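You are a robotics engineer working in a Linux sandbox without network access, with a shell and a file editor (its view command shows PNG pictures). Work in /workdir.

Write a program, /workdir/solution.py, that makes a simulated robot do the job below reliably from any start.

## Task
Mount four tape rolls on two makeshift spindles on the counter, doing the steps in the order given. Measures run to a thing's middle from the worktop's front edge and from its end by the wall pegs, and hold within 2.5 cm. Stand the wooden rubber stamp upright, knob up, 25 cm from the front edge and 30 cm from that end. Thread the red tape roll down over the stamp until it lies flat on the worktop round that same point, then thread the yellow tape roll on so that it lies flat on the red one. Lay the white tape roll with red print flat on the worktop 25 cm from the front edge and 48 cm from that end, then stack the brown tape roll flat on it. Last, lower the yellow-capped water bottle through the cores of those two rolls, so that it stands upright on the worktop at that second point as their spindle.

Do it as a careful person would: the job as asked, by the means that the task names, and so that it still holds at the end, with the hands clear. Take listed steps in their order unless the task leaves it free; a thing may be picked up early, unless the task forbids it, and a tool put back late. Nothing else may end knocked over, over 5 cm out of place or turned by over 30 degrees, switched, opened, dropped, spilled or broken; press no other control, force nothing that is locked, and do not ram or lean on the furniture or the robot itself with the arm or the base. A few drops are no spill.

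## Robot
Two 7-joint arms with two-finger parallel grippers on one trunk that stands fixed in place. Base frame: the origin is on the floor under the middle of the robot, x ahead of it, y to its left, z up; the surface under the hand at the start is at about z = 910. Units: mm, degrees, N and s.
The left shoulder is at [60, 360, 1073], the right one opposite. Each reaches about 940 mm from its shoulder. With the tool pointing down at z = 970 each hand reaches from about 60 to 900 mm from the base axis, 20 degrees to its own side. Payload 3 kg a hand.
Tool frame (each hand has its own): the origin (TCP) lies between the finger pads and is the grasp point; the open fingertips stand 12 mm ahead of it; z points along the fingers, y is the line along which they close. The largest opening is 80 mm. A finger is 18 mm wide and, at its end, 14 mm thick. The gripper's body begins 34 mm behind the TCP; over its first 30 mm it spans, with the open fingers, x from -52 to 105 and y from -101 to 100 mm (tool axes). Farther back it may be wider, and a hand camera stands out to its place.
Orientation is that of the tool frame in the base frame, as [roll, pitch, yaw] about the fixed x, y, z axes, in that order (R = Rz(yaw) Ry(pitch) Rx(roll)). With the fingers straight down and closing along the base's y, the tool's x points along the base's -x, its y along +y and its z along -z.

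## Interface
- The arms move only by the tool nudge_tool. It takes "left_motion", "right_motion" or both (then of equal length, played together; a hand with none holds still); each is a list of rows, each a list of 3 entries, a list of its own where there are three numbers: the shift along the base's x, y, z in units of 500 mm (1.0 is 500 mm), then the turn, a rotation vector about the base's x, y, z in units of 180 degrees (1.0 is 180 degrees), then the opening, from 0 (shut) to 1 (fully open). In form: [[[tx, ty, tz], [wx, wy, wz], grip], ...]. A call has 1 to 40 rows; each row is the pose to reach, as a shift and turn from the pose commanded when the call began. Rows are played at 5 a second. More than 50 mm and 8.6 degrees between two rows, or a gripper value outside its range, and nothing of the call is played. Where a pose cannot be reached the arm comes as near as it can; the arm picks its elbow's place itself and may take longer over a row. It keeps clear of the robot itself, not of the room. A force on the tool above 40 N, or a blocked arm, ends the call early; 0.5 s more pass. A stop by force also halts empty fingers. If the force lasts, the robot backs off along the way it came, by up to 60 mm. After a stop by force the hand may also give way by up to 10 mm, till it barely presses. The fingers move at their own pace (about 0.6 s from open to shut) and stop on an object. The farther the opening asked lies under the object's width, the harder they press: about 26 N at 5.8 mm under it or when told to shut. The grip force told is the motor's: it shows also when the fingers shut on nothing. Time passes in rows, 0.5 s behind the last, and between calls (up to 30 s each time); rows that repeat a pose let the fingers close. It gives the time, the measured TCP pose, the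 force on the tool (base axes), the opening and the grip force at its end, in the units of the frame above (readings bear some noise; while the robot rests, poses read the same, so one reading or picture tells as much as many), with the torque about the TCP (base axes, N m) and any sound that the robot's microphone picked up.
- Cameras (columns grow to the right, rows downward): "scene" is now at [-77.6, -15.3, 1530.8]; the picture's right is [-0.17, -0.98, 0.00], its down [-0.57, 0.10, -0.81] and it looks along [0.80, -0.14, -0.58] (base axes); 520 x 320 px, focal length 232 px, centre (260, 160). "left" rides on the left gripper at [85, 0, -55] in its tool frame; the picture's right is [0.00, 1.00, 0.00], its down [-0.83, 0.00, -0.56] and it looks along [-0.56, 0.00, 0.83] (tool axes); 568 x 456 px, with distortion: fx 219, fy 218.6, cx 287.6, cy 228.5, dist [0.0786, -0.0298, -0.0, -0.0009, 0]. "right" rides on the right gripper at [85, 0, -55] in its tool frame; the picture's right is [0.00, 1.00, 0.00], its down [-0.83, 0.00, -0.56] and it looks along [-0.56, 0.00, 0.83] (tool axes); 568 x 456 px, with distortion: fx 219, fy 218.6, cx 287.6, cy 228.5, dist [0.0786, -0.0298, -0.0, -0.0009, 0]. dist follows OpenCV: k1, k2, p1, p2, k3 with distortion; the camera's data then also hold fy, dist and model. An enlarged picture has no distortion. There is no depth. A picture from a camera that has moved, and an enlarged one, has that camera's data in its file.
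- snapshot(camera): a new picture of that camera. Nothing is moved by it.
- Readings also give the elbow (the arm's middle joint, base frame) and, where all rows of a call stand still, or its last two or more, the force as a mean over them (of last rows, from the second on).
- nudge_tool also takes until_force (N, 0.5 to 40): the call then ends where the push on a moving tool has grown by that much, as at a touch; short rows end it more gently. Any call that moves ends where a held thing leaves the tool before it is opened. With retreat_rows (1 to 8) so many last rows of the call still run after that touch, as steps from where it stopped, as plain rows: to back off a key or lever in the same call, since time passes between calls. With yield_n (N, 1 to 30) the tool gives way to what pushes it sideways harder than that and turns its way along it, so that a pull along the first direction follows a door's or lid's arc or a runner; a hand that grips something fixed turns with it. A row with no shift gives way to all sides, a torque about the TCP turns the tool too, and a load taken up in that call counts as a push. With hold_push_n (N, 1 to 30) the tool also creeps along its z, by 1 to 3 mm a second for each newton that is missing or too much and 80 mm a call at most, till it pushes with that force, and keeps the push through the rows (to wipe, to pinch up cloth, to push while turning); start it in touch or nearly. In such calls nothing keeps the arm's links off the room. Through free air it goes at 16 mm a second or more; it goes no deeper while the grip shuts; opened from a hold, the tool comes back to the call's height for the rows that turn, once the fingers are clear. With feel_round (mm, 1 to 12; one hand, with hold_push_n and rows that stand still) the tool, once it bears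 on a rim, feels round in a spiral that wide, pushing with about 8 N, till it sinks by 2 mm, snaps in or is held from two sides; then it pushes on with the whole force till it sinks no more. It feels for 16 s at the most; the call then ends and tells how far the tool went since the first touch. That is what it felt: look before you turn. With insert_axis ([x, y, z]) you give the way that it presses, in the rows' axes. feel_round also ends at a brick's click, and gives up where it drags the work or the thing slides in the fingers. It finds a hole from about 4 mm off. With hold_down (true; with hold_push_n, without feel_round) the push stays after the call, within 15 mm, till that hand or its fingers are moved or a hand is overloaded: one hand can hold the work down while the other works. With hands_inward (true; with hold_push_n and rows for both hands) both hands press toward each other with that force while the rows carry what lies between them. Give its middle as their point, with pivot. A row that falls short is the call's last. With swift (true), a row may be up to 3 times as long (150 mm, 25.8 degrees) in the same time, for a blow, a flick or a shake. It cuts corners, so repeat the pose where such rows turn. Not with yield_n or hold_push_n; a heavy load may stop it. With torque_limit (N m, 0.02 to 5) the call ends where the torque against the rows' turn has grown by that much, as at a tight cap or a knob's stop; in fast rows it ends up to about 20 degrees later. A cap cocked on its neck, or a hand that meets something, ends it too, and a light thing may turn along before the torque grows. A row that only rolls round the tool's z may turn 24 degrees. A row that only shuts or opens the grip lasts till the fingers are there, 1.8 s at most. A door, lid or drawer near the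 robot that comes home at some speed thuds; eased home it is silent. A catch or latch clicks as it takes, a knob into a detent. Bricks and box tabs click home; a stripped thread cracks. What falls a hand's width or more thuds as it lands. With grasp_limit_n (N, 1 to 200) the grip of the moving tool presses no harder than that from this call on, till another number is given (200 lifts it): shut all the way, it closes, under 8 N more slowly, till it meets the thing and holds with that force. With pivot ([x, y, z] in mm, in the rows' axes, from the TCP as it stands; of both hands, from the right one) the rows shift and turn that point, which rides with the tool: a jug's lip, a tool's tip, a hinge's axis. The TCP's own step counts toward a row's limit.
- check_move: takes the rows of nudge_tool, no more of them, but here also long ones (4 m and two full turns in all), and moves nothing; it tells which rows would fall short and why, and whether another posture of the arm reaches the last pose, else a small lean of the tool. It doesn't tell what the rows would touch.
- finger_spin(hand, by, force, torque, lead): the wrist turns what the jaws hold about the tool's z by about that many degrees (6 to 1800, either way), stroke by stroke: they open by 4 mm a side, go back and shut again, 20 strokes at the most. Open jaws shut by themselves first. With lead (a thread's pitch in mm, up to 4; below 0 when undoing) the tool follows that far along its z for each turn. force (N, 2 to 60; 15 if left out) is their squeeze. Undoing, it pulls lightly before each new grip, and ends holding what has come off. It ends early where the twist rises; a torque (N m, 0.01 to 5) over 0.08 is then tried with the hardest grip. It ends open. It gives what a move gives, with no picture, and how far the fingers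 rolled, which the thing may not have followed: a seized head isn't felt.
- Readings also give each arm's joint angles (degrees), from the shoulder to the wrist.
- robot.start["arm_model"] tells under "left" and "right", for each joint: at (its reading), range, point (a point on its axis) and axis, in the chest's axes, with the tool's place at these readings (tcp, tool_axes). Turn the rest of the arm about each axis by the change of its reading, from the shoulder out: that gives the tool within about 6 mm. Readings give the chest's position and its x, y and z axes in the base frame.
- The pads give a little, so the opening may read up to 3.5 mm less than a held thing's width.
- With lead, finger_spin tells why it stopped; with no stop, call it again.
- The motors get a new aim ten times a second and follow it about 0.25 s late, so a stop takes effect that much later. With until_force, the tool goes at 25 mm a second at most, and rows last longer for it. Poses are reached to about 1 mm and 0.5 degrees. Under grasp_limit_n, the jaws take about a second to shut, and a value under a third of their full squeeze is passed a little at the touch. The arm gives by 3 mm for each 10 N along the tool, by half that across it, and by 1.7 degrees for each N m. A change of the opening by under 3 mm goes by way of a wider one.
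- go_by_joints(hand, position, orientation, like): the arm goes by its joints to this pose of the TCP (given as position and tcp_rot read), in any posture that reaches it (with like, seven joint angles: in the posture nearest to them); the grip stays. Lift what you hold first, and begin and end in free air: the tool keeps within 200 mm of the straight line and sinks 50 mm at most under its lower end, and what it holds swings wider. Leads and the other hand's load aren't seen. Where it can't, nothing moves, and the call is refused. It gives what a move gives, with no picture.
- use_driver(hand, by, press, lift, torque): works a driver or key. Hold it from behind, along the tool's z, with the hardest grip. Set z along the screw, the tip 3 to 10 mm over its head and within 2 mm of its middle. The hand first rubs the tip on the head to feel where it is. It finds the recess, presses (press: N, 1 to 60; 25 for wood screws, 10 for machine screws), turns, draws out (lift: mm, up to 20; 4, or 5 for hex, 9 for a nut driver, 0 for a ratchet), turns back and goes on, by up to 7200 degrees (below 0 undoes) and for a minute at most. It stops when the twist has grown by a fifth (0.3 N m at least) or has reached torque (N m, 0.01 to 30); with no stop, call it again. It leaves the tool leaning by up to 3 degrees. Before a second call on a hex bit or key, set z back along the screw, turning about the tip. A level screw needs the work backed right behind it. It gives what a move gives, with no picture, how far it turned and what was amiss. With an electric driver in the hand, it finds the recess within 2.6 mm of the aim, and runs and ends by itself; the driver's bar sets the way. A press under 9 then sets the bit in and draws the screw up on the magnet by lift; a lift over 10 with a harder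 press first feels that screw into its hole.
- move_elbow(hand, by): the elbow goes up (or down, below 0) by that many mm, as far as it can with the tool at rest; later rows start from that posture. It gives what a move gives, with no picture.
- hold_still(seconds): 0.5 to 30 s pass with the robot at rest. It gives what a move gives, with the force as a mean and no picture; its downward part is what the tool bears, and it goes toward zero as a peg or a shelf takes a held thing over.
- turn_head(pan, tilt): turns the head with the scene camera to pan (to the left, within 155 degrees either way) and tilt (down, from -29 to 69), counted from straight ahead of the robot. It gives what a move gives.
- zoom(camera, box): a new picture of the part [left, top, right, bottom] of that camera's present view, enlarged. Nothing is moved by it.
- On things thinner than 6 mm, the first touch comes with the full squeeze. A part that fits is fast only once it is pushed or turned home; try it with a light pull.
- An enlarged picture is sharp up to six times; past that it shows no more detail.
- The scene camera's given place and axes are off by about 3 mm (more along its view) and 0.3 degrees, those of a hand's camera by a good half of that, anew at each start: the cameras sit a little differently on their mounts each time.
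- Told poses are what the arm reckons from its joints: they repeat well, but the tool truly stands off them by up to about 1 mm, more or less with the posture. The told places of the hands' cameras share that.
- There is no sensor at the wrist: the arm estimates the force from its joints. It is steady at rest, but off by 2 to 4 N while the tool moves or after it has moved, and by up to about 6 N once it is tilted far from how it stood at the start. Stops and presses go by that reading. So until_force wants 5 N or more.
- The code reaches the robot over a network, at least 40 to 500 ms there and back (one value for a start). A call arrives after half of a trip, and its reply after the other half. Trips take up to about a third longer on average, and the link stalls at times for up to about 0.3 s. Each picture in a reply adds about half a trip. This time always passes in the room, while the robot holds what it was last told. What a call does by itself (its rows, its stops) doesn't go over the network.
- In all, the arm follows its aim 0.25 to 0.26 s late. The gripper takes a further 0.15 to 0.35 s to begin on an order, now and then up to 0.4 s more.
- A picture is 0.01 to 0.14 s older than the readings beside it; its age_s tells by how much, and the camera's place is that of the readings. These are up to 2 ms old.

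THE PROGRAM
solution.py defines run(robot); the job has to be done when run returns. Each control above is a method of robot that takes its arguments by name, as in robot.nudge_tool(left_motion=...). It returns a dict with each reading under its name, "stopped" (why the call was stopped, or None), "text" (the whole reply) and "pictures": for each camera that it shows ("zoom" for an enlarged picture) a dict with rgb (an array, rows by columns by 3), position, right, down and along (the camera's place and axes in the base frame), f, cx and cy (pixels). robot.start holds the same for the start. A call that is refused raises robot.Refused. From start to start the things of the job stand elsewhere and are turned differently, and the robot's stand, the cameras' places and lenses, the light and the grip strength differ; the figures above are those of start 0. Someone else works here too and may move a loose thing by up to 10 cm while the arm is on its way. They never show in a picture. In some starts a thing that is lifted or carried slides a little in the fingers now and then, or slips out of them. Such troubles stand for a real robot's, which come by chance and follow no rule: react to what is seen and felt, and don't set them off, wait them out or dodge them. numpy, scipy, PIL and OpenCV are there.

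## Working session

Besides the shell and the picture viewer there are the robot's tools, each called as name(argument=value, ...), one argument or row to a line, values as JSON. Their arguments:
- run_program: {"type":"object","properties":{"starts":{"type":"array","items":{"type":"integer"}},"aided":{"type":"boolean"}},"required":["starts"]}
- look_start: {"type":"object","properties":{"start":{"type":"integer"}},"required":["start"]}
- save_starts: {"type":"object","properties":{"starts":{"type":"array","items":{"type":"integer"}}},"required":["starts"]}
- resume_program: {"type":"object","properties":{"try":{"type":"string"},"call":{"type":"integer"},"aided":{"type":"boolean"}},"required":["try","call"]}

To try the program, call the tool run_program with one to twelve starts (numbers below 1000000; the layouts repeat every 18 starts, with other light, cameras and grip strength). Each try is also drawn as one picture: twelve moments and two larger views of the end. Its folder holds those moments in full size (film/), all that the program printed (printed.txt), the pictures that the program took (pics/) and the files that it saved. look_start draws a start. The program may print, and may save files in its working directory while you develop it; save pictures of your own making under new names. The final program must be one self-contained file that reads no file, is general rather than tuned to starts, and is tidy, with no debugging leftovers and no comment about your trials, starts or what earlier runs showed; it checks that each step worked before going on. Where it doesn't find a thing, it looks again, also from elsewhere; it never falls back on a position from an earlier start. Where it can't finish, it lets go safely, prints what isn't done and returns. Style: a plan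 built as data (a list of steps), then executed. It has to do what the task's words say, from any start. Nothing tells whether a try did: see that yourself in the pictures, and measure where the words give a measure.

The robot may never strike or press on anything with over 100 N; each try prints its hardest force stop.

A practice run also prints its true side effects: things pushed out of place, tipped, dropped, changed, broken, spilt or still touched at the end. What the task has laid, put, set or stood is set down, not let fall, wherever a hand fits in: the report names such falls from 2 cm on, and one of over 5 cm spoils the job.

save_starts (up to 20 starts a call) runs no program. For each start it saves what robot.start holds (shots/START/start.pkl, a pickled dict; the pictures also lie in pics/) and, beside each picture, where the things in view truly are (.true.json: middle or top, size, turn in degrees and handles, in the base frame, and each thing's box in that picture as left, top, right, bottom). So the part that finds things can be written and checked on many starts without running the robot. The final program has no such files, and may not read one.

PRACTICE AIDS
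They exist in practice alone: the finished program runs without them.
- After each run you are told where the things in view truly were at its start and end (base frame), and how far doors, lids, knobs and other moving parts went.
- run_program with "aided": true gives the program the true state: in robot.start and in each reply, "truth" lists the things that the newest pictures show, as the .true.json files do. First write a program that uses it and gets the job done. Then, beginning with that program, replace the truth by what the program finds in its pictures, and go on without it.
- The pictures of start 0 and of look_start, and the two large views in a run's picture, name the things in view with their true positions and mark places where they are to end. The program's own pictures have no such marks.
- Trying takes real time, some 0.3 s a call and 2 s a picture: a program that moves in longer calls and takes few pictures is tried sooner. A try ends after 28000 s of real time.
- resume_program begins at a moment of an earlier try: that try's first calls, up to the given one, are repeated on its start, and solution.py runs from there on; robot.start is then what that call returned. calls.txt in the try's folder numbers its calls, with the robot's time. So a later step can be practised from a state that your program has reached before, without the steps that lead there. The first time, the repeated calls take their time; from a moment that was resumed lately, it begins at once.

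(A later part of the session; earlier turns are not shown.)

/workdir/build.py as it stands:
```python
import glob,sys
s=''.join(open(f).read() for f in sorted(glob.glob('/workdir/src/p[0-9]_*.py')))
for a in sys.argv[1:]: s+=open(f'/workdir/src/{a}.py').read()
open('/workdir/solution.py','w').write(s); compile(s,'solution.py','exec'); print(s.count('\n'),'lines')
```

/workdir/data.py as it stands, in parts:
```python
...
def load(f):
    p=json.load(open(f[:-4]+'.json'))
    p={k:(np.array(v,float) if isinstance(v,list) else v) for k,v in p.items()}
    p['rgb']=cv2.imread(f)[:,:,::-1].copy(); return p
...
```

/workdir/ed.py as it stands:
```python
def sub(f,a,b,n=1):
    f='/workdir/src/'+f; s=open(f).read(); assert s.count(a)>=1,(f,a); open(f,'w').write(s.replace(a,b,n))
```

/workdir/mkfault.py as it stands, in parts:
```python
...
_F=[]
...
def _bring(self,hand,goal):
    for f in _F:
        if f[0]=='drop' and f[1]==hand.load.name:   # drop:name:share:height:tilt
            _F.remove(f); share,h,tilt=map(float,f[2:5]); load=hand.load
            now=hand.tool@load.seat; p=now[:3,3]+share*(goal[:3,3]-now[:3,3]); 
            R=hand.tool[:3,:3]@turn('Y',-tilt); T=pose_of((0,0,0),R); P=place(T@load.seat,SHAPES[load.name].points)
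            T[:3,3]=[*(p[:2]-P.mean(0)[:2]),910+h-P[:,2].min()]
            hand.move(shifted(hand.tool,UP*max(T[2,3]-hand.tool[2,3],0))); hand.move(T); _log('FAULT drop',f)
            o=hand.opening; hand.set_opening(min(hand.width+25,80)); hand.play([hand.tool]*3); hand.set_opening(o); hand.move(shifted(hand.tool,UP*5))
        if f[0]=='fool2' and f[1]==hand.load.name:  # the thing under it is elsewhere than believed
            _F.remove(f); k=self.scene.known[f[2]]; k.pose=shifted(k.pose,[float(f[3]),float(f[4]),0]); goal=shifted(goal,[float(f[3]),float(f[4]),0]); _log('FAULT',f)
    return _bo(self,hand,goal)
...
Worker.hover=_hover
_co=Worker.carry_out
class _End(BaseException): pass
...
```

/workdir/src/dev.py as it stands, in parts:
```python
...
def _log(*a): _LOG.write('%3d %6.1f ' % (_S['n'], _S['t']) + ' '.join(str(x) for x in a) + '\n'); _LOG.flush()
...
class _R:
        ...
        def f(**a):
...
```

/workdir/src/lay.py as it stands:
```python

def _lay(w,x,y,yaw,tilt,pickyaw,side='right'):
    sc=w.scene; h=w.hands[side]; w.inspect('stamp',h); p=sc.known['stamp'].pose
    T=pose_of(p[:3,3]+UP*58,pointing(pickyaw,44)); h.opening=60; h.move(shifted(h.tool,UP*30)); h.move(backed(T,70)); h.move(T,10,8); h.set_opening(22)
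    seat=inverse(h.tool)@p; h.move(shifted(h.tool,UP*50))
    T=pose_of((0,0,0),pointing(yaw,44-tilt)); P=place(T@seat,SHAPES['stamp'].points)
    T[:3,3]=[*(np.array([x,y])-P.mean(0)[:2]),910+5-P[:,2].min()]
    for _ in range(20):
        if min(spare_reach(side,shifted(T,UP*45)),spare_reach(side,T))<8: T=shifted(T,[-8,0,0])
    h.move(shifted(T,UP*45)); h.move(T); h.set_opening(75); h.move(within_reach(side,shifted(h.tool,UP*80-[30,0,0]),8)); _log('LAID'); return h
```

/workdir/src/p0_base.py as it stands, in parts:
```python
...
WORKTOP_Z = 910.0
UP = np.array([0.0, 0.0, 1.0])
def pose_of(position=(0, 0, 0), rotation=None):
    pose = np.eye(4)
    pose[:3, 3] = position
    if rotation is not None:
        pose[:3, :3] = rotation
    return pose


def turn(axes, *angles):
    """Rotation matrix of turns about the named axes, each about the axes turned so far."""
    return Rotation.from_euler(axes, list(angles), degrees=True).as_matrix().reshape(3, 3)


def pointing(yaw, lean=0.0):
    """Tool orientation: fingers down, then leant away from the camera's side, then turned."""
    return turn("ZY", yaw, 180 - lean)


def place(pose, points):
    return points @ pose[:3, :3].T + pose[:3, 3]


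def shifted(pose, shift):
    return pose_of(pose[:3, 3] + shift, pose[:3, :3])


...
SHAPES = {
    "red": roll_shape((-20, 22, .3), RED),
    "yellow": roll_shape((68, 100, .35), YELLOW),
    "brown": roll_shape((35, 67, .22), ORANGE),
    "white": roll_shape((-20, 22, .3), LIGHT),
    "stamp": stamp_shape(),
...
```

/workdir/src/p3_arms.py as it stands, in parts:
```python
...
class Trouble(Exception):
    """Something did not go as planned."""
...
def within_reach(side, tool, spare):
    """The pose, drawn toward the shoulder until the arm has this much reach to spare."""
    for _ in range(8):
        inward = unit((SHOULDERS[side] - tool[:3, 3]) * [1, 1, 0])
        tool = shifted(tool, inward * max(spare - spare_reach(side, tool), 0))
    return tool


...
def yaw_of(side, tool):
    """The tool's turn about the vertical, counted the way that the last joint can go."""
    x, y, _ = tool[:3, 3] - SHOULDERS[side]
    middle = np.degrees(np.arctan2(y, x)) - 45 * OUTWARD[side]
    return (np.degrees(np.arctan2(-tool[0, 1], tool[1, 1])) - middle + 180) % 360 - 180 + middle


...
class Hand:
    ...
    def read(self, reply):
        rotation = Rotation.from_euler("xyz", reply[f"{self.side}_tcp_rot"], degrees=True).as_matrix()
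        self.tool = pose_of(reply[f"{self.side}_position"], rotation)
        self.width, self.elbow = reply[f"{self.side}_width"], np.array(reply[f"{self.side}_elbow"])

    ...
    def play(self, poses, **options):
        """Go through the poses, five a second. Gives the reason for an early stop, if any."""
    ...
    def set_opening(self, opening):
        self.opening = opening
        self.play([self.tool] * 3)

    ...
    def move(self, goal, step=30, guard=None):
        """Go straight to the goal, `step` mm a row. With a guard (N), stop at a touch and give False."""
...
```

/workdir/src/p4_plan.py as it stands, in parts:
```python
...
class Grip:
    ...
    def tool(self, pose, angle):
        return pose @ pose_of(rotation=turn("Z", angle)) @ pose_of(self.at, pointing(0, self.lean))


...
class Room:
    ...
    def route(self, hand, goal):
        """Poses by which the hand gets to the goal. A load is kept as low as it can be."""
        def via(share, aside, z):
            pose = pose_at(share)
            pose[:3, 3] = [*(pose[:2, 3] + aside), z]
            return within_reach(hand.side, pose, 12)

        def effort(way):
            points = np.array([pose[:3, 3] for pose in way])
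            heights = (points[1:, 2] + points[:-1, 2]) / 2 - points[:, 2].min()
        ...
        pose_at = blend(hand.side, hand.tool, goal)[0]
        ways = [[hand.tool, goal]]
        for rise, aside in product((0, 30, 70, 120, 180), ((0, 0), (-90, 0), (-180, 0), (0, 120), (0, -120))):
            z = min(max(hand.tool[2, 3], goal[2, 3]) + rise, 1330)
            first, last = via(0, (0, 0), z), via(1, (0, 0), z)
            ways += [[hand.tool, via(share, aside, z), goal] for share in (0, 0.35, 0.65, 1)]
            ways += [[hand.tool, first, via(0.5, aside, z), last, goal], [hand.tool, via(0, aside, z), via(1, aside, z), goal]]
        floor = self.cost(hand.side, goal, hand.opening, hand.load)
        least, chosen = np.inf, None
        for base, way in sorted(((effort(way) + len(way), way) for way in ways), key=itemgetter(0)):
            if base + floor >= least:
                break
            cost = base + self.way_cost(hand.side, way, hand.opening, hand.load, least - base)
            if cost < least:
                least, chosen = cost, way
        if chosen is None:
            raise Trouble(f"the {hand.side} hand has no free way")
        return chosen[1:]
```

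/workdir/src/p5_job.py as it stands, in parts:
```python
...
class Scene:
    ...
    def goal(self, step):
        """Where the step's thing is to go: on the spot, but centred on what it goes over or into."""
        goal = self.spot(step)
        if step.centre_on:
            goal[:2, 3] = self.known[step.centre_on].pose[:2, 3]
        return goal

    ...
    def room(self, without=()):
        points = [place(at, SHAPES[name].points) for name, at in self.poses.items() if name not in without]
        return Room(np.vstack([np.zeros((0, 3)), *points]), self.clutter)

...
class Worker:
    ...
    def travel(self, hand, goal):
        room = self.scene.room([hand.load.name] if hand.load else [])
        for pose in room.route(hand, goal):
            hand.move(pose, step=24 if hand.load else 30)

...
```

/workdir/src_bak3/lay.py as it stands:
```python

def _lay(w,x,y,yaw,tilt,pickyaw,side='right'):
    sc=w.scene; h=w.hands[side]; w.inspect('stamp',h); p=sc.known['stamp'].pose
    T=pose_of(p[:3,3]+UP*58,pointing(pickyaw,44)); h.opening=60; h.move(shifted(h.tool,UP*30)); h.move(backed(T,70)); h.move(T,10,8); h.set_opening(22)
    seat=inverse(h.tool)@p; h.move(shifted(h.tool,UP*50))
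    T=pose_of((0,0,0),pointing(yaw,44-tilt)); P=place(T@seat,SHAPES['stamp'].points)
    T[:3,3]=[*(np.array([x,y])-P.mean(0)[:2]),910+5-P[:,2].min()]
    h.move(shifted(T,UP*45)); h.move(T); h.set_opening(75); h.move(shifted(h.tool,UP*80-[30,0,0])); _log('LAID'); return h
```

```bash
cd /workdir; n=$(grep -n "FAULT drop" runs/026_start9/log.txt | cut -d: -f1); sed -n "$((n-12)),$((n+45))p" runs/026_start9/log.txt | cut -c1-190
```

```text
109  165.4    look right
109  165.4       saw bottle [ 830.2 -157.1  909.8] t0.0 sup 0.81 seen 1.00 err 1.3 ERR [ 0.1  0.9 -0.2] truetilt 0
109  165.4       (saw) brown [ 726.  -132.8  960.3] t0.0 sup 0.96 seen 0.27 err 1.7 ERR [-2.   0.2  0.3] truetilt 0
109  165.4  pick_up bottle
110  166.6    mv r 2 [ 793.  -177.1 1147.6] yaw 30 lean 50 q7 -44/-22 rch 150 w 69.7 gf 0.1 F [0.9, -2.1, -2.7] g  
111  169.5    mv r 7 [ 830.9 -157.5 1113. ] yaw 29 lean 50 q7 -40/-21 rch 118 w 69.7 gf 0.1 F [2.5, -1.4, -3.3] g8  
112  171.1    mv r 3 [ 830.9 -157.6 1112.9] yaw 29 lean 50 q7 -40/-21 rch 118 w 30.6 gf 24.8 F [1.9, -1.1, -3.5] g  
113  172.5    mv r 4 [ 830.7 -157.3 1144.4] yaw 29 lean 50 q7 -37/-20 rch 112 w 30.6 gf 25.2 F [1.9, -2.5, -6.0] g  
114  172.5    look right
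114  172.5       held bottle tcp in thing [  1.6   0.5 201.6] [ 828.2 -157.8  942.9] t0.3 sup 0.77 ERR [-1.3  0.4  0.9] truetilt 0
115  173.6    mv r 2 [ 830.8 -157.5 1144.5] yaw 29 lean 50 q7 -37/-20 rch 111 w 30.6 gf 25.3 F [0.6, -1.9, -6.2] g  
116  176.6    mv r 7 [ 774.3 -180.8 1106.9] yaw 29 lean 80 q7 -146/-50 rch 200 w 30.6 gf 24.9 F [1.8, -3.9, -2.4] g  
116  176.6 FAULT drop ['drop', 'bottle', '0.1', '6', '30']
117  178.2    mv r 3 [ 774.7 -180.4 1106.5] yaw 30 lean 80 q7 -146/-51 rch 200 w 55.4 gf 0.0 F [3.0, -3.6, -2.1] g  
118  179.4    mv r 3 [ 774.7 -180.3 1106.5] yaw 30 lean 80 q7 -146/-51 rch 200 w 55.4 gf 0.0 F [2.5, -3.8, -1.8] g  
119  181.1    mv r 3 [ 774.6 -180.4 1106.5] yaw 29 lean 80 q7 -146/-51 rch 200 w 23.5 gf 25.6 F [2.2, -3.9, -1.8] g  
120  182.1    mv r 2 [ 775.2 -180.3 1110.4] yaw 29 lean 80 q7 -145/-50 rch 199 w 23.3 gf 25.0 F [0.2, -1.6, -5.8] g  
120  182.1 PRINT Trouble: the right hand has no free way.
120  182.1  free_hands
120  182.1  put_aside
120  182.1 PRINT Trouble: the right hand has no free way.
121  182.1    look right
121  182.1       held bottle tcp in thing [  1.6   0.5 201.6] [ 859.8 -132.6  933.8] t29.3 sup 0.00 ERR [20.5 13.3  9.3] truetilt 22
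122  184.0    mv r 2 [ 775.1 -180.6 1110.4] yaw 30 lean 80 q7 -145/-50 rch 199 w 23.3 gf 24.9 F [0.6, -3.4, -2.2] g6 STOP stopped in row 2 (right hand): the force on the tool changed by as m
123  186.0    mv r 3 [ 774.7 -179.9 1110.2] yaw 29 lean 80 q7 -145/-50 rch 199 w 69.7 gf 0.1 F [2.6, -3.0, 0.1] g  
124  187.7    mv r 6 [ 714.3 -213.8 1122.5] yaw 29 lean 80 q7 -148/-50 rch 266 w 69.7 gf 0.1 F [3.2, -1.9, -1.3] g  heard: thud
124  187.7 SURVEY
124  187.7 PRINT Trouble: the right hand has no free way.
124  187.7  free_hands
125  189.6    mv r 6 [ 654.  -247.6 1134.8] yaw 29 lean 80 q7 -148/-50 rch 330 w 69.7 gf 0.1 F [3.1, -3.0, -0.8] g  
125  189.6 SURVEY
125  189.6 PRINT Trouble: the right hand has no free way.
125  189.6  free_hands
126  191.4    mv r 6 [ 594.3 -281.6 1147.2] yaw 29 lean 80 q7 -145/-50 rch 392 w 69.7 gf 0.0 F [2.4, -1.5, -1.0] g  
126  191.4 SURVEY
127  194.5    mv l 12 [ 609.8  190.  1190. ] yaw 0 lean 20 q7 17/20 rch 58 w 79.6 gf 0.0 F [0.5, -0.2, 1.9] g  
128  194.5    look left
128  194.5 PRINT Trouble: the right hand has no free way.
128  194.5  free_hands
128  194.5 SURVEY
129  195.7    mv l 2 [ 609.7  190.3 1190.1] yaw 0 lean 20 q7 17/20 rch 58 w 79.6 gf 0.1 F [0.1, -0.6, 1.1] g  
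130  195.7    look left
130  195.7 PRINT Trouble: the right hand has no free way.
130  195.7  free_hands
130  195.7 SURVEY
131  197.0    mv l 2 [ 610.8  190.5 1190. ] yaw -0 lean 20 q7 17/20 rch 57 w 79.6 gf 0.0 F [0.1, -0.4, 2.6] g  
132  197.0    look left
132  197.0 PRINT Trouble: the right hand has no free way.
132  197.0  free_hands
132  197.0 SURVEY
133  198.2    mv l 2 [ 610.1  189.2 1190. ] yaw -0 lean 20 q7 17/20 rch 56 w 79.6 gf 0.0 F [0.2, -1.2, 0.4] g  
134  198.2    look left
134  198.2 PRINT Trouble: the right hand has no free way.
134  198.2  free_hands
134  198.2 SURVEY
135  199.5    mv l 2 [ 609.5  190.3 1189.8] yaw -0 lean 20 q7 17/19 rch 58 w 79.6 gf 0.1 F [0.9, -1.0, 1.7] g  
136  199.5    look left
136  199.5 PRINT Trouble: the right hand has no free way.
```

View /workdir/runs/026_start9/film.png

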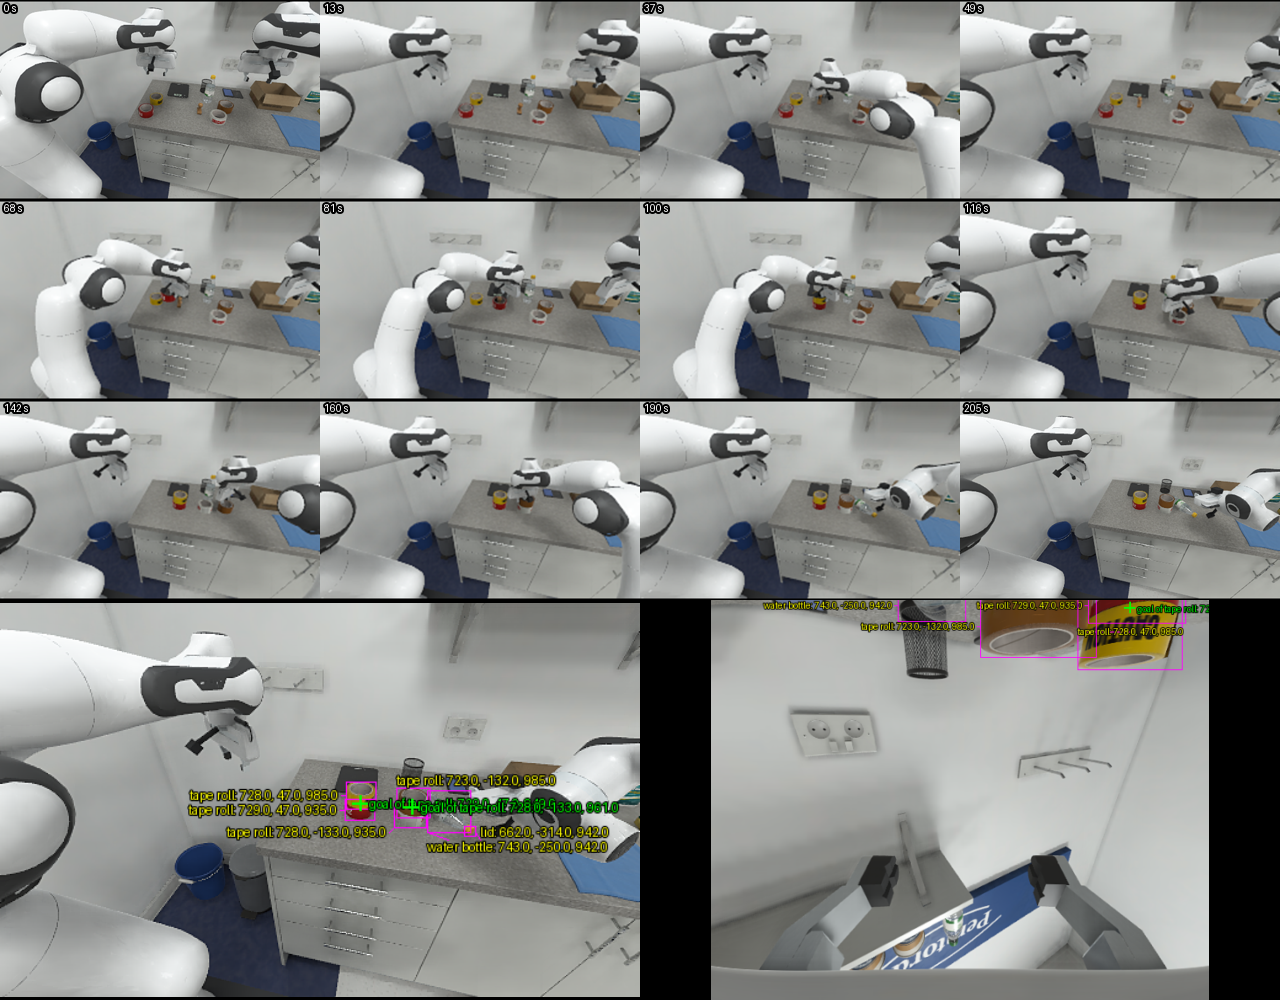

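```bash
cd /workdir && python3 - <<'E'
from ed import sub
sub('p4_plan.py','''        if chosen is None:
            raise Trouble(f"the {hand.side} hand has no free way")
        return chosen[1:]
''','''        return chosen[1:]
''')
sub('p4_plan.py','''least, chosen = np.inf, None
        for base''','''least, chosen = np.inf, []
        for base''')
sub('p4_plan.py','''"""Poses by which the hand gets to the goal. A load''','''"""Poses by which the hand gets to the goal, if it can. A load''')
sub('p5_job.py','''        for pose in room.route(hand, goal):
            hand.move''','''        way = room.route(hand, goal)
        if not way and not hand.load:  # hemmed in, so go straight up first
            above = pose_of([*hand.tool[:2, 3], WORKTOP_Z + 300], pointing(yaw_of(hand.side, hand.tool)))
            hand.move(within_reach(hand.side, above, 12), step=15)
            way = room.route(hand, goal)
        if not way:
            raise Trouble(f"the {hand.side} hand has no free way")
        for pose in way:
            hand.move''')
s=open('mkfault.py').read()
s=s.replace("""        if f[0]=='fool2'""","""        if f[0]=='tip' and f[1]==hand.load.name:   # tip:name:x:y:yaw:lean:roll:height
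            _F.remove(f); x,y,yaw,lean,roll,h=map(float,f[2:8]); load=hand.load
            T=pose_of((0,0,0),turn('ZX',yaw,roll)@pointing(0,lean)); P=place(T@load.seat,SHAPES[load.name].points)
            T[:3,3]=[*(np.array([x,y])-P[P[:,2].argmin(),:2]),910+h-P[:,2].min()]
            self.travel(hand,pose_of([*T[:2,3],hand.tool[2,3]+20],hand.tool[:3,:3])); hand.move(shifted(T,UP*25)); hand.move(T); _log('FAULT tip',f)
            hand.load=None; hand.set_opening(80); hand.play([hand.tool]*3); hand.move(shifted(hand.tool,UP*60)); raise Trouble('FAULT tipped')
        if f[0]=='fool2'""")
open('mkfault.py','w').write(s)
E
grep -E "grip (bottle|white|brown)|held (bottle|white|brown)" runs/026_start9/log.txt runs/026_start7/log.txt runs/026_start3/log.txt | cut -c1-200 | head -30; grep -A3 "FAULT drop" runs/016_start5/log.txt | cut -c1-150;  grep -B3 -A12 "stopped in row 15" runs/026_start7/log.txt | cut -c1-160 | head -30
```

```text
runs/026_start9/log.txt: 68  103.9   grip white right (0, 43.7, 36) 0 cost 19.6 cpu 0.7
runs/026_start9/log.txt: 68  103.9   grip white right (0, 43.7, 36) 0 cost 19.6 cpu 0.8
runs/026_start9/log.txt: 77  121.4       held white tcp in thing [-23.6  35.6  34.6] [ 629.4 -205.9  943.5] t0.6 sup 0.91 ERR [-0.8  0.9  1.5] truetilt 0
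runs/026_start9/log.txt: 80  127.6       held white tcp in thing [-38.2  19.4  35.2] [ 726.7 -131.7  941.8] t0.4 sup 0.83 ERR [-0.3  0.5  0.8] truetilt 0
runs/026_start9/log.txt: 85  132.3       held white tcp in thing [ -5.8 -41.9  35.1] [ 727.3 -131.4  911.8] t0.4 sup 0.89 ERR [-0.8  0.4  1.8] truetilt 1
runs/026_start9/log.txt: 88  135.8   grip brown right (0, 43.7, 36) 0 cost 23.1 cpu 0.5
runs/026_start9/log.txt: 88  135.8   grip brown right (0, 43.7, 36) 0 cost 23.1 cpu 0.5
runs/026_start9/log.txt: 96  149.1       held brown tcp in thing [-35.2  23.8  34.9] [ 753.7 -271.   943.3] t0.6 sup 0.86 ERR [-0.5  1.   1.3] truetilt 0
runs/026_start9/log.txt: 99  153.2       held brown tcp in thing [-35.9  23.5  34.7] [ 727.1 -132.5  992.4] t0.2 sup 0.84 ERR [0.2 0.5 1.4] truetilt 0
runs/026_start9/log.txt:104  158.1       held brown tcp in thing [-36.   23.3  35. ] [ 728.2 -132.3  961.2] t0.2 sup 0.86 ERR [0.1 0.8 1.2] truetilt 0
runs/026_start9/log.txt:107  161.6   grip bottle right (0, 0, 203) 50 cost 26.6 cpu 0.2
runs/026_start9/log.txt:107  161.6   grip bottle right (0, 0, 203) 50 cost 26.6 cpu 0.2
runs/026_start9/log.txt:114  172.5       held bottle tcp in thing [  1.6   0.5 201.6] [ 828.2 -157.8  942.9] t0.3 sup 0.77 ERR [-1.3  0.4  0.9] truetilt 0
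runs/026_start9/log.txt:121  182.1       held bottle tcp in thing [  1.6   0.5 201.6] [ 859.8 -132.6  933.8] t29.3 sup 0.00 ERR [20.5 13.3  9.3] truetilt 22
runs/026_start7/log.txt: 68  100.7   grip white right (0, 43.7, 36) 0 cost 17.3 cpu 0.6
runs/026_start7/log.txt: 68  100.7   grip white right (0, 43.7, 36) 0 cost 17.3 cpu 0.6
runs/026_start7/log.txt: 77  117.4       held white tcp in thing [-16.4  40.6  35.3] [ 570.7 -264.   941.9] t1.0 sup 0.89 ERR [ 0.6 -0.5 -0.1] truetilt 0
runs/026_start7/log.txt: 82  126.7       held white tcp in thing [-0.3 43.6 35.9] [ 582.  -255.4  941.2] t0.1 sup 0.93 ERR [ 0.1 -0.5  0.2] truetilt 1
runs/026_start7/log.txt: 86  131.0       held white tcp in thing [ 7.4 43.2 36.3] [ 580.8 -255.9  911.2] t0.4 sup 0.89 ERR [ 0.9 -0.7  0.2] truetilt 1
runs/026_start7/log.txt:102  154.9   grip white right (0, 43.7, 36) 0 cost 17.9 cpu 0.6
runs/026_start7/log.txt:102  154.9   grip white right (0, 43.7, 36) 0 cost 17.9 cpu 0.6
runs/026_start7/log.txt:109  166.5       held white tcp in thing [18.3 39.7 34.4] [ 580.7 -254.9  942.5] t1.0 sup 0.86 ERR [ 0.6 -0.3  0.5] truetilt 0
runs/026_start7/log.txt:111  169.3       held white tcp in thing [17.9 39.6 35. ] [ 726.8 -129.7  941.5] t0.1 sup 0.90 ERR [ 0.9 -0.7  0.5] truetilt 1
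runs/026_start7/log.txt:116  174.1       held white tcp in thing [19.3 39.3 34.8] [ 727.2 -129.8  910.3] t0.5 sup 0.89 ERR [ 0.  -0.9  0.3] truetilt 0
runs/026_start7/log.txt:119  177.5   grip brown right (0, 43.7, 36) 0 cost 23.0 cpu 0.7
runs/026_start7/log.txt:119  177.5   grip brown right (0, 43.7, 36) 0 cost 23.0 cpu 0.7
runs/026_start7/log.txt:126  188.3       held brown tcp in thing [-19.7  39.2  35.9] [ 746.6 -334.4  942. ] t0.5 sup 0.85 ERR [ 0.4 -0.6 -0. ] truetilt 0
runs/026_start7/log.txt:129  192.0       held brown tcp in thing [-19.8  38.8  35.6] [ 727.3 -129.3  992.2] t0.1 sup 0.92 ERR [ 0.3 -0.3  0.2] truetilt 0
runs/026_start7/log.txt:134  196.8       held brown tcp in thing [-19.6  39.4  35.9] [ 728.  -129.6  959.8] t0.5 sup 0.91 ERR [ 0.8 -0.8 -0.2] truetilt 0
runs/026_start7/log.txt:137  200.3   grip bottle right (0, 0, 203) 50 cost 28.0 cpu 0.3
 96  138.1 FAULT drop ['drop', 'brown', '0.7', '70', '0']
 97  139.6    mv r 3 [ 719.  -202.3 1016.1] yaw 31 lean 0 q7 -16/-18 rch 105 w 38.2 gf 0.0 F [-0.2, -0.2, 0.5] g  
 98  140.8    mv r 3 [ 719.1 -202.3 1016.1] yaw 31 lean 0 q7 -16/-18 rch 105 w 38.2 gf 0.1 F [-0.1, -0.1, 0.4] g  
 99  142.3    mv r 3 [ 719.3 -202.6 1017.1] yaw 31 lean 0 q7 -16/-18 rch 104 w 14.0 gf 43.9 F [0.4, -1.1, 2.7] g  
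 77  117.4    look right
 77  117.4       held white tcp in thing [-16.4  40.6  35.3] [ 570.7 -264.   941.9] t1.0 sup 0.89 ERR [ 0.6 -0.5 -0.1] truetilt 0
 78  118.5    mv r 2 [ 546.9 -227.7  977.7] yaw 33 lean 0 q7 -18/-18 rch 281 w 13.4 gf 37.1 F [-0.4, -0.9, -2.0] g  
 79  122.2    mv r 15 [ 551.  -220.8  979.3] yaw 32 lean 66 q7 -159/-52 rch 419 w 13.4 gf 36.9 F [-1.8, 0.6, -0.7] g STOP stopped in row 15 (right hand): the fo
 79  122.2 PRINT Trouble: the right arm was stopped in row 15 (right hand): the force on the tool passed its limit at 40 N (the readings are from after the stop
 79  122.2  free_hands
 79  122.2  put_aside
 79  122.2   route 2 cpu 0.1
 80  124.2    mv r 6 [ 554.5 -220.1 1048.9] yaw 32 lean 43 q7 -77/-23 rch 392 w 13.4 gf 36.7 F [-1.4, 1.3, -1.6] g  stops so far: 1, the hardest at 40 N
 81  126.7    mv r 10 [ 558.8 -218.6  977.2] yaw 33 lean 1 q7 -15/-17 rch 266 w 13.4 gf 36.8 F [-1.4, -1.2, -1.8] g  stops so far: 1, the hardest at 40 N
 82  126.7    look right
 82  126.7       held white tcp in thing [-0.3 43.6 35.9] [ 582.  -255.4  941.2] t0.1 sup 0.93 ERR [ 0.1 -0.5  0.2] truetilt 1
 82  126.7  lower
 83  127.8    mv r 2 [ 558.5 -217.3  978.5] yaw 33 lean 1 q7 -15/-16 rch 266 w 13.4 gf 37.1 F [-0.5, -0.5, -1.1] g  stops so far: 1, the hardest at 40 N
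 84  129.4    mv r 4 [ 559.  -218.   955.6] yaw 33 lean 1 q7 -14/-16 rch 271 w 13.0 gf 37.0 F [-0.3, 0.0, -0.6] g7  stops so far: 1, the hardest at 40 N
 85  131.0    mv r 7 [ 557.9 -218.4  947.4] yaw 33 lean 1 q7 -14/-16 rch 273 w 13.0 gf 37.1 F [-0.6, 0.1, -1.4] g6 STOP stopped in row 5 (right hand): the force
 86  131.0    look right
```

```bash
cd /workdir && python3 - <<'E'
s=open('mkfault.py').read()
s=s.replace("""_co=Worker.carry_out""","""_gf=grips_for
def grips_for(name,pose,on_stamp):
    for f in _F:
        if f[0]=='tip' and f[1]==name and SHAPES[name].kind=='roll':
            return [Grip((0,side*43.7,45),float(f[5])-np.sign(float(f[5]))*88,34,0,20) for side in (1,-1)]
    return _gf(name,pose,on_stamp)
_co=Worker.carry_out""")
open('mkfault.py','w').write(s)
E
python3 mkfault.py 9=tip:bottle:600:-250:30:50:30:5 7=tip:white:600:-300:20:44:0:4,tip:bottle:700:-400:30:50:-30:5 3=tip:brown:640:-330:50:44:0:4,tip:bottle:570:-340:0:22:0:5 && python3 build.py dev fault && python3 -c "import solution"
```

```text
1554 lines
```

run_program(
  starts=[9,7,3],
  aided=true,
)

```text
start 9: the program ran to its end; ended at 417 s after 264 calls; force stops 0; side effects: none; picture: runs/027_start9/film.png
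truly, at the start (base frame, mm): rubber stamp middle [687.0, -95.0, 949.0], turned -180.0 degrees; service counter worktop top [788.0, -750.0, 910.0], turned -90.0 degrees; tape roll middle [594.0, 260.0, 935.0], turned 123.0 degrees; tape roll middle [742.0, 225.0, 935.0], turned 74.0 degrees; tape roll middle [630.0, -207.0, 935.0], turned -3.0 degrees; tape roll middle [754.0, -272.0, 935.0], turned 85.0 degrees; water bottle middle [830.0, -158.0, 1016.0], turned -180.0 degrees; lid middle [830.0, -158.0, 1120.0], turned -180.0 degrees; kitchen scale tare button middle [842.0, 17.0, 929.0], slid to -0.0 (shut 0.0, open 2.0)
truly, at the end (base frame, mm): service counter worktop top [788.0, -750.0, 910.0], turned -90.0 degrees; tape roll middle [729.0, 47.0, 935.0], turned 111.0 degrees; tape roll middle [729.0, 46.0, 985.0], turned 58.0 degrees; tape roll middle [727.0, -132.0, 935.0], turned -59.0 degrees; tape roll middle [727.0, -132.0, 985.0], turned 72.0 degrees; water bottle middle [726.0, -133.0, 1016.0], turned -57.0 degrees; lid middle [726.0, -133.0, 1120.0], turned -57.0 degrees; microfibre cloth middle [629.0, -702.0, 913.0], its own corners [[501.0, -561.0, 913.0], [488.0, -820.0, 913.0], [750.0, -837.0, 913.0], [763.0, -577.0, 913.0]], 100% lying open
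truly, parts that move: kitchen scale tare button slides from 0 (shut) to 2 (open) mm: -0 at the start, -0 to -0 on the way, -0 at the end; second socket switch turns from -7 (shut) to 7 (open) degrees: 7 at the start, 7 to 7 on the way, 7 at the end; top left service counter drawer slides from 0 (shut) to 475 (open) mm: 0 at the start, 0 to 0 on the way, 0 at the end; second left service counter drawer slides from 0 (shut) to 475 (open) mm: 0 at the start, 0 to 0 on the way, 0 at the end; socket switch turns from -7 (shut) to 7 (open) degrees: -7 at the start, -7 to -7 on the way, -7 at the end
Trouble: FAULT tipped.
All steps are done.

start 7: the program ran to its end; ended at 297 s after 195 calls; force stops 0; side effects: bottle tipped; picture: runs/027_start7/film.png
truly, at the start (base frame, mm): rubber stamp middle [646.0, -92.0, 949.0], turned -180.0 degrees; service counter worktop top [788.0, -750.0, 910.0], turned -90.0 degrees; tape roll middle [601.0, 170.0, 935.0], turned -175.0 degrees; tape roll middle [750.0, 166.0, 935.0], turned 180.0 degrees; tape roll middle [570.0, -264.0, 935.0], turned 38.0 degrees; tape roll middle [746.0, -334.0, 935.0], turned 87.0 degrees; water bottle middle [875.0, -173.0, 1016.0], turned 150.0 degrees; lid middle [875.0, -173.0, 1120.0], turned 150.0 degrees
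truly, at the end (base frame, mm): service counter worktop top [788.0, -750.0, 910.0], turned -90.0 degrees; tape roll middle [727.0, 50.0, 935.0], turned -178.0 degrees; tape roll middle [728.0, 50.0, 985.0], turned -165.0 degrees; tape roll middle [728.0, -128.0, 935.0], turned -11.0 degrees; tape roll middle [728.0, -128.0, 985.0], turned 102.0 degrees; water bottle middle [663.0, -311.0, 942.0], turned -157.0 degrees; lid middle [623.0, -215.0, 942.0], turned -157.0 degrees; microfibre cloth middle [629.0, -702.0, 913.0], its own corners [[501.0, -561.0, 913.0], [488.0, -820.0, 913.0], [750.0, -837.0, 913.0], [763.0, -577.0, 913.0]], 100% lying open
truly, parts that move: kitchen scale tare button slides from 0 (shut) to 2 (open) mm: -0 at the start, -0 to -0 on the way, -0 at the end; second socket switch turns from -7 (shut) to 7 (open) degrees: 7 at the start, 7 to 7 on the way, 7 at the end; top left service counter drawer slides from 0 (shut) to 475 (open) mm: 0 at the start, 0 to 0 on the way, 0 at the end; second left service counter drawer slides from 0 (shut) to 475 (open) mm: 0 at the start, 0 to 0 on the way, 0 at the end; socket switch turns from -7 (shut) to 7 (open) degrees: -7 at the start, -7 to -7 on the way, -7 at the end
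Trouble: FAULT tipped.
Trouble: FAULT tipped.
Trouble: no hand can get at the bottle.
Trouble: no hand can get at the bottle.
Trouble: no hand can get at the bottle.
Trouble: no hand can get at the bottle.
Not done: lower the bottle through both cores.

start 3: the program ran to its end; ended at 398 s after 203 calls; force stops 0; side effects: none; picture: runs/027_start3/film.png
truly, at the start (base frame, mm): rubber stamp middle [704.0, -161.0, 949.0], turned -180.0 degrees; service counter worktop top [788.0, -800.0, 910.0], turned -90.0 degrees; tape roll middle [669.0, 146.0, 935.0], turned 137.0 degrees; tape roll middle [803.0, 150.0, 935.0], turned 180.0 degrees; tape roll middle [695.0, -333.0, 935.0], turned -22.0 degrees; tape roll middle [833.0, -367.0, 935.0], turned 180.0 degrees; water bottle middle [861.0, -268.0, 1016.0], turned 3.0 degrees; lid middle [861.0, -268.0, 1120.0], turned 3.0 degrees; kitchen scale tare button middle [895.0, -75.0, 929.0], slid to -0.0 (shut 0.0, open 2.0); top left service counter drawer middle [725.0, -29.0, 778.0], slid to 0.0 (shut 0.0, open 475.0); kitchen scale middle [981.0, -20.0, 919.0], turned -90.0 degrees
truly, at the end (base frame, mm): service counter worktop top [788.0, -800.0, 910.0], turned -90.0 degrees; tape roll middle [726.0, -3.0, 935.0], turned 122.0 degrees; tape roll middle [726.0, -3.0, 985.0], turned -168.0 degrees; tape roll middle [727.0, -181.0, 935.0], turned -11.0 degrees; tape roll middle [726.0, -181.0, 985.0], turned -68.0 degrees; water bottle middle [724.0, -177.0, 1016.0], turned 30.0 degrees; lid middle [724.0, -177.0, 1120.0], turned 30.0 degrees
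truly, parts that move: kitchen scale tare button slides from 0 (shut) to 2 (open) mm: -0 at the start, -0 to -0 on the way, -0 at the end; top left service counter drawer slides from 0 (shut) to 475 (open) mm: 0 at the start, 0 to 0 on the way, 0 at the end; second socket switch turns from -7 (shut) to 7 (open) degrees: 7 at the start, 7 to 7 on the way, 7 at the end; socket switch turns from -7 (shut) to 7 (open) degrees: -7 at the start, -7 to -7 on the way, -7 at the end; second left service counter drawer slides from 0 (shut) to 475 (open) mm: 0 at the start, 0 to 0 on the way, 0 at the end
Trouble: FAULT tipped.
Trouble: FAULT tipped.
All steps are done.
```

```bash
cd /workdir && for s in 9 7 3; do echo == $s; awk '/FAULT tip /{f=1} f' runs/027_start$s/log.txt | grep -E "FAULT|PRINT|truetilt [1-9][0-9]|clear_away|lay_down|grip |held|put_aside|MISSED|find" | cut -c1-165 | head -32; done
```

```text
== 9
116  176.3 FAULT tip ['tip', 'bottle', '600', '-250', '30', '50', '30', '5']
119  181.0 PRINT Trouble: FAULT tipped.
130  198.4       MISSED bottle 0.0
130  198.4       saw bottle [ 590.3 -241.1  941.9] t90.0 sup 0.79 seen 1.00 err 1.4 ERR [ 0.2  0.5 -0.1] truetilt 90
130  198.4       find bottle True cpu 0.8
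130  198.4  clear_away bottle
130  198.4   grip bottle right [  0.   0. 205.] 45 cost 97.2 cpu 0.2
132  206.7       saw bottle [ 591.3 -240.9  941.6] t90.0 sup 0.90 seen 1.00 err 1.0 ERR [ 1.   0.5 -0.4] truetilt 90
138  223.7       held bottle tcp in thing [ -0.9   2.8 205.4] [ 726.3 -411.5  955.3] t9.9 sup 1.00 ERR [ 7.  -9.8  1.7] truetilt 10
138  223.7  put_aside
141  230.9       held bottle tcp in thing [ -2.1   2.2 206.7] [ 575.3 -240.4  940.5] t3.1 sup 1.00 ERR [ 4.   4.6 -0.6] truetilt 6
145  235.4       held bottle tcp in thing [ -2.3   2.7 207.7] [ 574.  -238.4  911. ] t2.8 sup 1.00 ERR [ 1.6  1.3 -1.1] truetilt 4
148  239.3   grip bottle right (0, 0, 203) 50 cost 17.6 cpu 0.4
148  239.3   grip bottle right (0, 0, 203) 50 cost 17.6 cpu 0.4
155  253.3       held bottle tcp in thing [ -0.5   0.4 203.1] [ 570.2 -240.8  941.8] t0.2 sup 0.80 ERR [-0.6  0.6 -0.2] truetilt 0
158  257.6       held bottle tcp in thing [ -0.2   0.3 202.7] [ 726.7 -130.6 1024.9] t0.3 sup 0.78 ERR [-0.4 -0.1 -0.1] truetilt 0
163  266.1       held bottle tcp in thing [ -0.7   0.3 202.8] [ 724.7 -131.3  910.3] t0.3 sup 0.80 ERR [-0.7 -0.  -0.7] truetilt 0
178  288.6  clear_away bottle
178  288.6   grip bottle right (0, 0, 203) 50 cost 23.5 cpu 0.2
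185  304.7       held bottle tcp in thing [ -0.6  -0.1 201.2] [ 724.5 -131.2 1026.2] t0.3 sup 0.79 ERR [-1.   0.2  0.2] truetilt 0
185  304.7  put_aside
188  308.6       held bottle tcp in thing [ -0.9  -0.2 201.2] [605.1 -81.7 942.5] t0.3 sup 0.81 ERR [-0.5  0.5  0.5] truetilt 0
192  313.3       held bottle tcp in thing [ -0.8  -0.1 201. ] [606.9 -82.9 910.8] t0.2 sup 0.83 ERR [-1.4  0.4 -0.2] truetilt 0
195  317.0  clear_away brown
195  317.0   grip brown right (0, -43.7, 36) 0 cost 23.9 cpu 0.3
203  329.9       held brown tcp in thing [ 37.5 -23.1  35.5] [ 726.3 -130.8  997. ] t0.4 sup 0.78 ERR [0.2 1.2 2. ] truetilt 0
203  329.9  put_aside
206  334.1       held brown tcp in thing [ 37.4 -23.8  35.6] [ 731.8 -282.4  941.2] t0.4 sup 0.77 ERR [-0.3  0.7  1.2] truetilt 0
210  338.6       held brown tcp in thing [ 37.4 -23.8  35.6] [ 731.6 -282.8  912. ] t0.4 sup 0.79 ERR [-0.2  1.2  2. ] truetilt 1
213  342.3       MISSED white 0.23469387755102042
213  342.3       find white True cpu 0.3
213  342.3   grip brown right (0, -43.7, 36) 0 cost 23.3 cpu 0.5
== 7
 80  123.3 FAULT tip ['tip', 'white', '600', '-300', '20', '44', '0', '4']
 83  128.0 PRINT Trouble: FAULT tipped.
 95  146.8       MISSED white 0.2231404958677686
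 95  146.8       MISSED white 0.3068181818181818
 95  146.8       MISSED white 0.2897727272727273
 95  146.8       MISSED white 0.21022727272727273
 95  146.8       find white True cpu 1.5
 95  146.8   grip white right (0, 43.7, 36) 0 cost 19.5 cpu 0.6
 95  146.8   grip white right (0, 43.7, 36) 0 cost 19.5 cpu 0.6
102  160.4       held white tcp in thing [-26.1  35.1  34.9] [ 638.8 -289.4  943. ] t0.8 sup 0.96 ERR [ 0.5 -0.6  0. ] truetilt 0
105  164.5       held white tcp in thing [-22.3  38.3  35.3] [ 727.6 -130.4  940.9] t0.3 sup 0.92 ERR [ 0.7 -0.6 -0.1] truetilt 1
110  169.4       held white tcp in thing [-24.6  36.4  35.3] [ 727.8 -129.3  910.2] t0.4 sup 0.88 ERR [ 0.6 -0.3  0.2] truetilt 0
113  172.7   grip brown right (0, 43.7, 36) 0 cost 22.9 cpu 0.7
113  172.7   grip brown right (0, 43.7, 36) 0 cost 22.9 cpu 0.7
120  183.6       held brown tcp in thing [ 3.1 43.5 35.6] [ 746.5 -334.4  941.3] t0.5 sup 0.88 ERR [ 0.3 -0.6 -0.7] truetilt 0
123  187.3       held brown tcp in thing [ 9.5 43.  35.3] [ 728.8 -129.1  992.1] t0.3 sup 0.90 ERR [ 1.  -0.1  0.1] truetilt 1
128  192.2       held brown tcp in thing [10.3 42.6 35.7] [ 728.6 -128.5  959.6] t0.4 sup 0.90 ERR [ 0.5 -0.6 -0.4] truetilt 0
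131  195.8   grip bottle right (0, 0, 203) 50 cost 28.0 cpu 0.3
131  195.8   grip bottle right (0, 0, 203) 50 cost 28.0 cpu 0.2
138  207.8       held bottle tcp in thing [ -1.4  -1.3 202.6] [ 876.5 -171.9  940.9] t0.5 sup 0.80 ERR [ 0.7 -0.1 -1.1] truetilt 0
141  214.5 FAULT tip ['tip', 'bottle', '700', '-400', '30', '50', '-30', '5']
144  219.0 PRINT Trouble: FAULT tipped.
155  236.3       MISSED bottle 0.0
155  236.3       saw bottle [ 710.2 -407.3  941.9] t90.0 sup 0.94 seen 1.00 err 2.1 ERR [ 3.8  0.4 -0.1] truetilt 90
155  236.3       find bottle True cpu 1.0
155  236.3  clear_away bottle
155  236.3 PRINT Trouble: no hand can get at the bottle.
165  252.2       saw bottle [ 710.2 -407.2  941.9] t90.0 sup 0.94 seen 1.00 err 2.1 ERR [ 3.7  0.5 -0.1] truetilt 90
165  252.2       saw bottle [ 705.3 -407.   941.9] t90.0 sup 0.80 seen 1.00 err 1.5 ERR [ 1.6  1.9 -0.2] truetilt 90
165  252.2  clear_away bottle
165  252.2 PRINT Trouble: no hand can get at the bottle.
175  267.2       saw bottle [ 705.4 -407.3  941.8] t90.0 sup 0.81 seen 1.00 err 1.5 ERR [ 1.6  1.5 -0.2] truetilt 90
== 3
 99  192.1 FAULT tip ['tip', 'brown', '640', '-330', '50', '44', '0', '4']
102  197.4 PRINT Trouble: FAULT tipped.
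114  220.3       MISSED brown 0.0
114  220.3       MISSED brown 0.0
114  220.3       MISSED brown 0.0
114  220.3       find brown True cpu 0.6
114  220.3   grip brown right (0, 43.7, 36) 0 cost 20.7 cpu 0.6
114  220.3   grip brown right (0, 43.7, 36) 0 cost 20.7 cpu 0.6
121  235.9       held brown tcp in thing [12.7 41.5 35.8] [ 681.3 -323.2  941.9] t1.0 sup 0.91 ERR [ 1.  -0.4 -0.1] truetilt 1
124  240.6       held brown tcp in thing [17.  40.1 36. ] [ 726.5 -181.1  991.5] t0.2 sup 0.85 ERR [ 0.4 -0.2  0.5] truetilt 0
129  247.4       held brown tcp in thing [20.4 38.6 36.1] [ 726.2 -180.5  960.5] t0.2 sup 0.82 ERR [1.1 0.5 0.5] truetilt 0
132  252.0   grip bottle right (0, 0, 203) 50 cost 27.0 cpu 0.2
132  252.0   grip bottle right (0, 0, 203) 50 cost 27.0 cpu 0.2
139  266.5       held bottle tcp in thing [ -0.1   0.3 202.8] [ 861.1 -267.8  941.3] t0.4 sup 0.81 ERR [ 0.1 -0.5 -0.7] truetilt 0
142  274.6 FAULT tip ['tip', 'bottle', '570', '-340', '0', '22', '0', '5']
145  279.9 PRINT Trouble: FAULT tipped.
156  300.9       MISSED bottle 0.0
156  300.9       saw bottle [ 563.2 -337.2  942. ] t90.0 sup 0.79 seen 1.00 err 1.4 ERR [ 1.   0.2 -0.1] truetilt 90
156  300.9       find bottle True cpu 0.7
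156  300.9  clear_away bottle
156  300.9   grip bottle right [  0.   0. 205.] 90 cost 136.6 cpu 0.1
158  306.5       saw bottle [ 562.4 -337.5  941.7] t90.1 sup 0.72 seen 1.00 err 0.5 ERR [ 0.3 -0.3 -0.4] truetilt 90
164  325.4       held bottle tcp in thing [ -6.9   0.8 210.8] [ 773.1 -348.4  946.6] t0.2 sup 0.98 ERR [ 1.4  0.4 -0.4] truetilt 1
164  325.4  put_aside
166  329.4       held bottle tcp in thing [ -7.1   1.4 210.1] [ 555.8 -330.3  942.4] t0.1 sup 1.00 ERR [ 1.6 -0.1 -0.6] truetilt 1
170  335.4       held bottle tcp in thing [ -7.    1.4 210.4] [ 554.6 -329.6  911. ] t0.2 sup 0.96 ERR [ 1.9  0.4 -0. ] truetilt 1
173  340.0   grip bottle right (0, 0, 203) 50 cost 16.5 cpu 0.3
173  340.0   grip bottle right (0, 0, 203) 50 cost 16.5 cpu 0.3
180  353.6       held bottle tcp in thing [  5.1   1.6 202.9] [ 551.1 -330.5  941.4] t0.2 sup 0.81 ERR [-0.   0.2 -0.6] truetilt 0
183  358.9       held bottle tcp in thing [  4.5   2.6 202.7] [ 724.6 -180.9 1024.2] t0.4 sup 0.80 ERR [ 0.4  0.2 -0.8] truetilt 1
188  369.0       held bottle tcp in thing [  5.    2.3 202.6] [ 723.5 -177.7  910.3] t0.8 sup 0.77 ERR [ 0.3 -0.  -0.7] truetilt 1
203  397.2 PRINT All steps are done.
```

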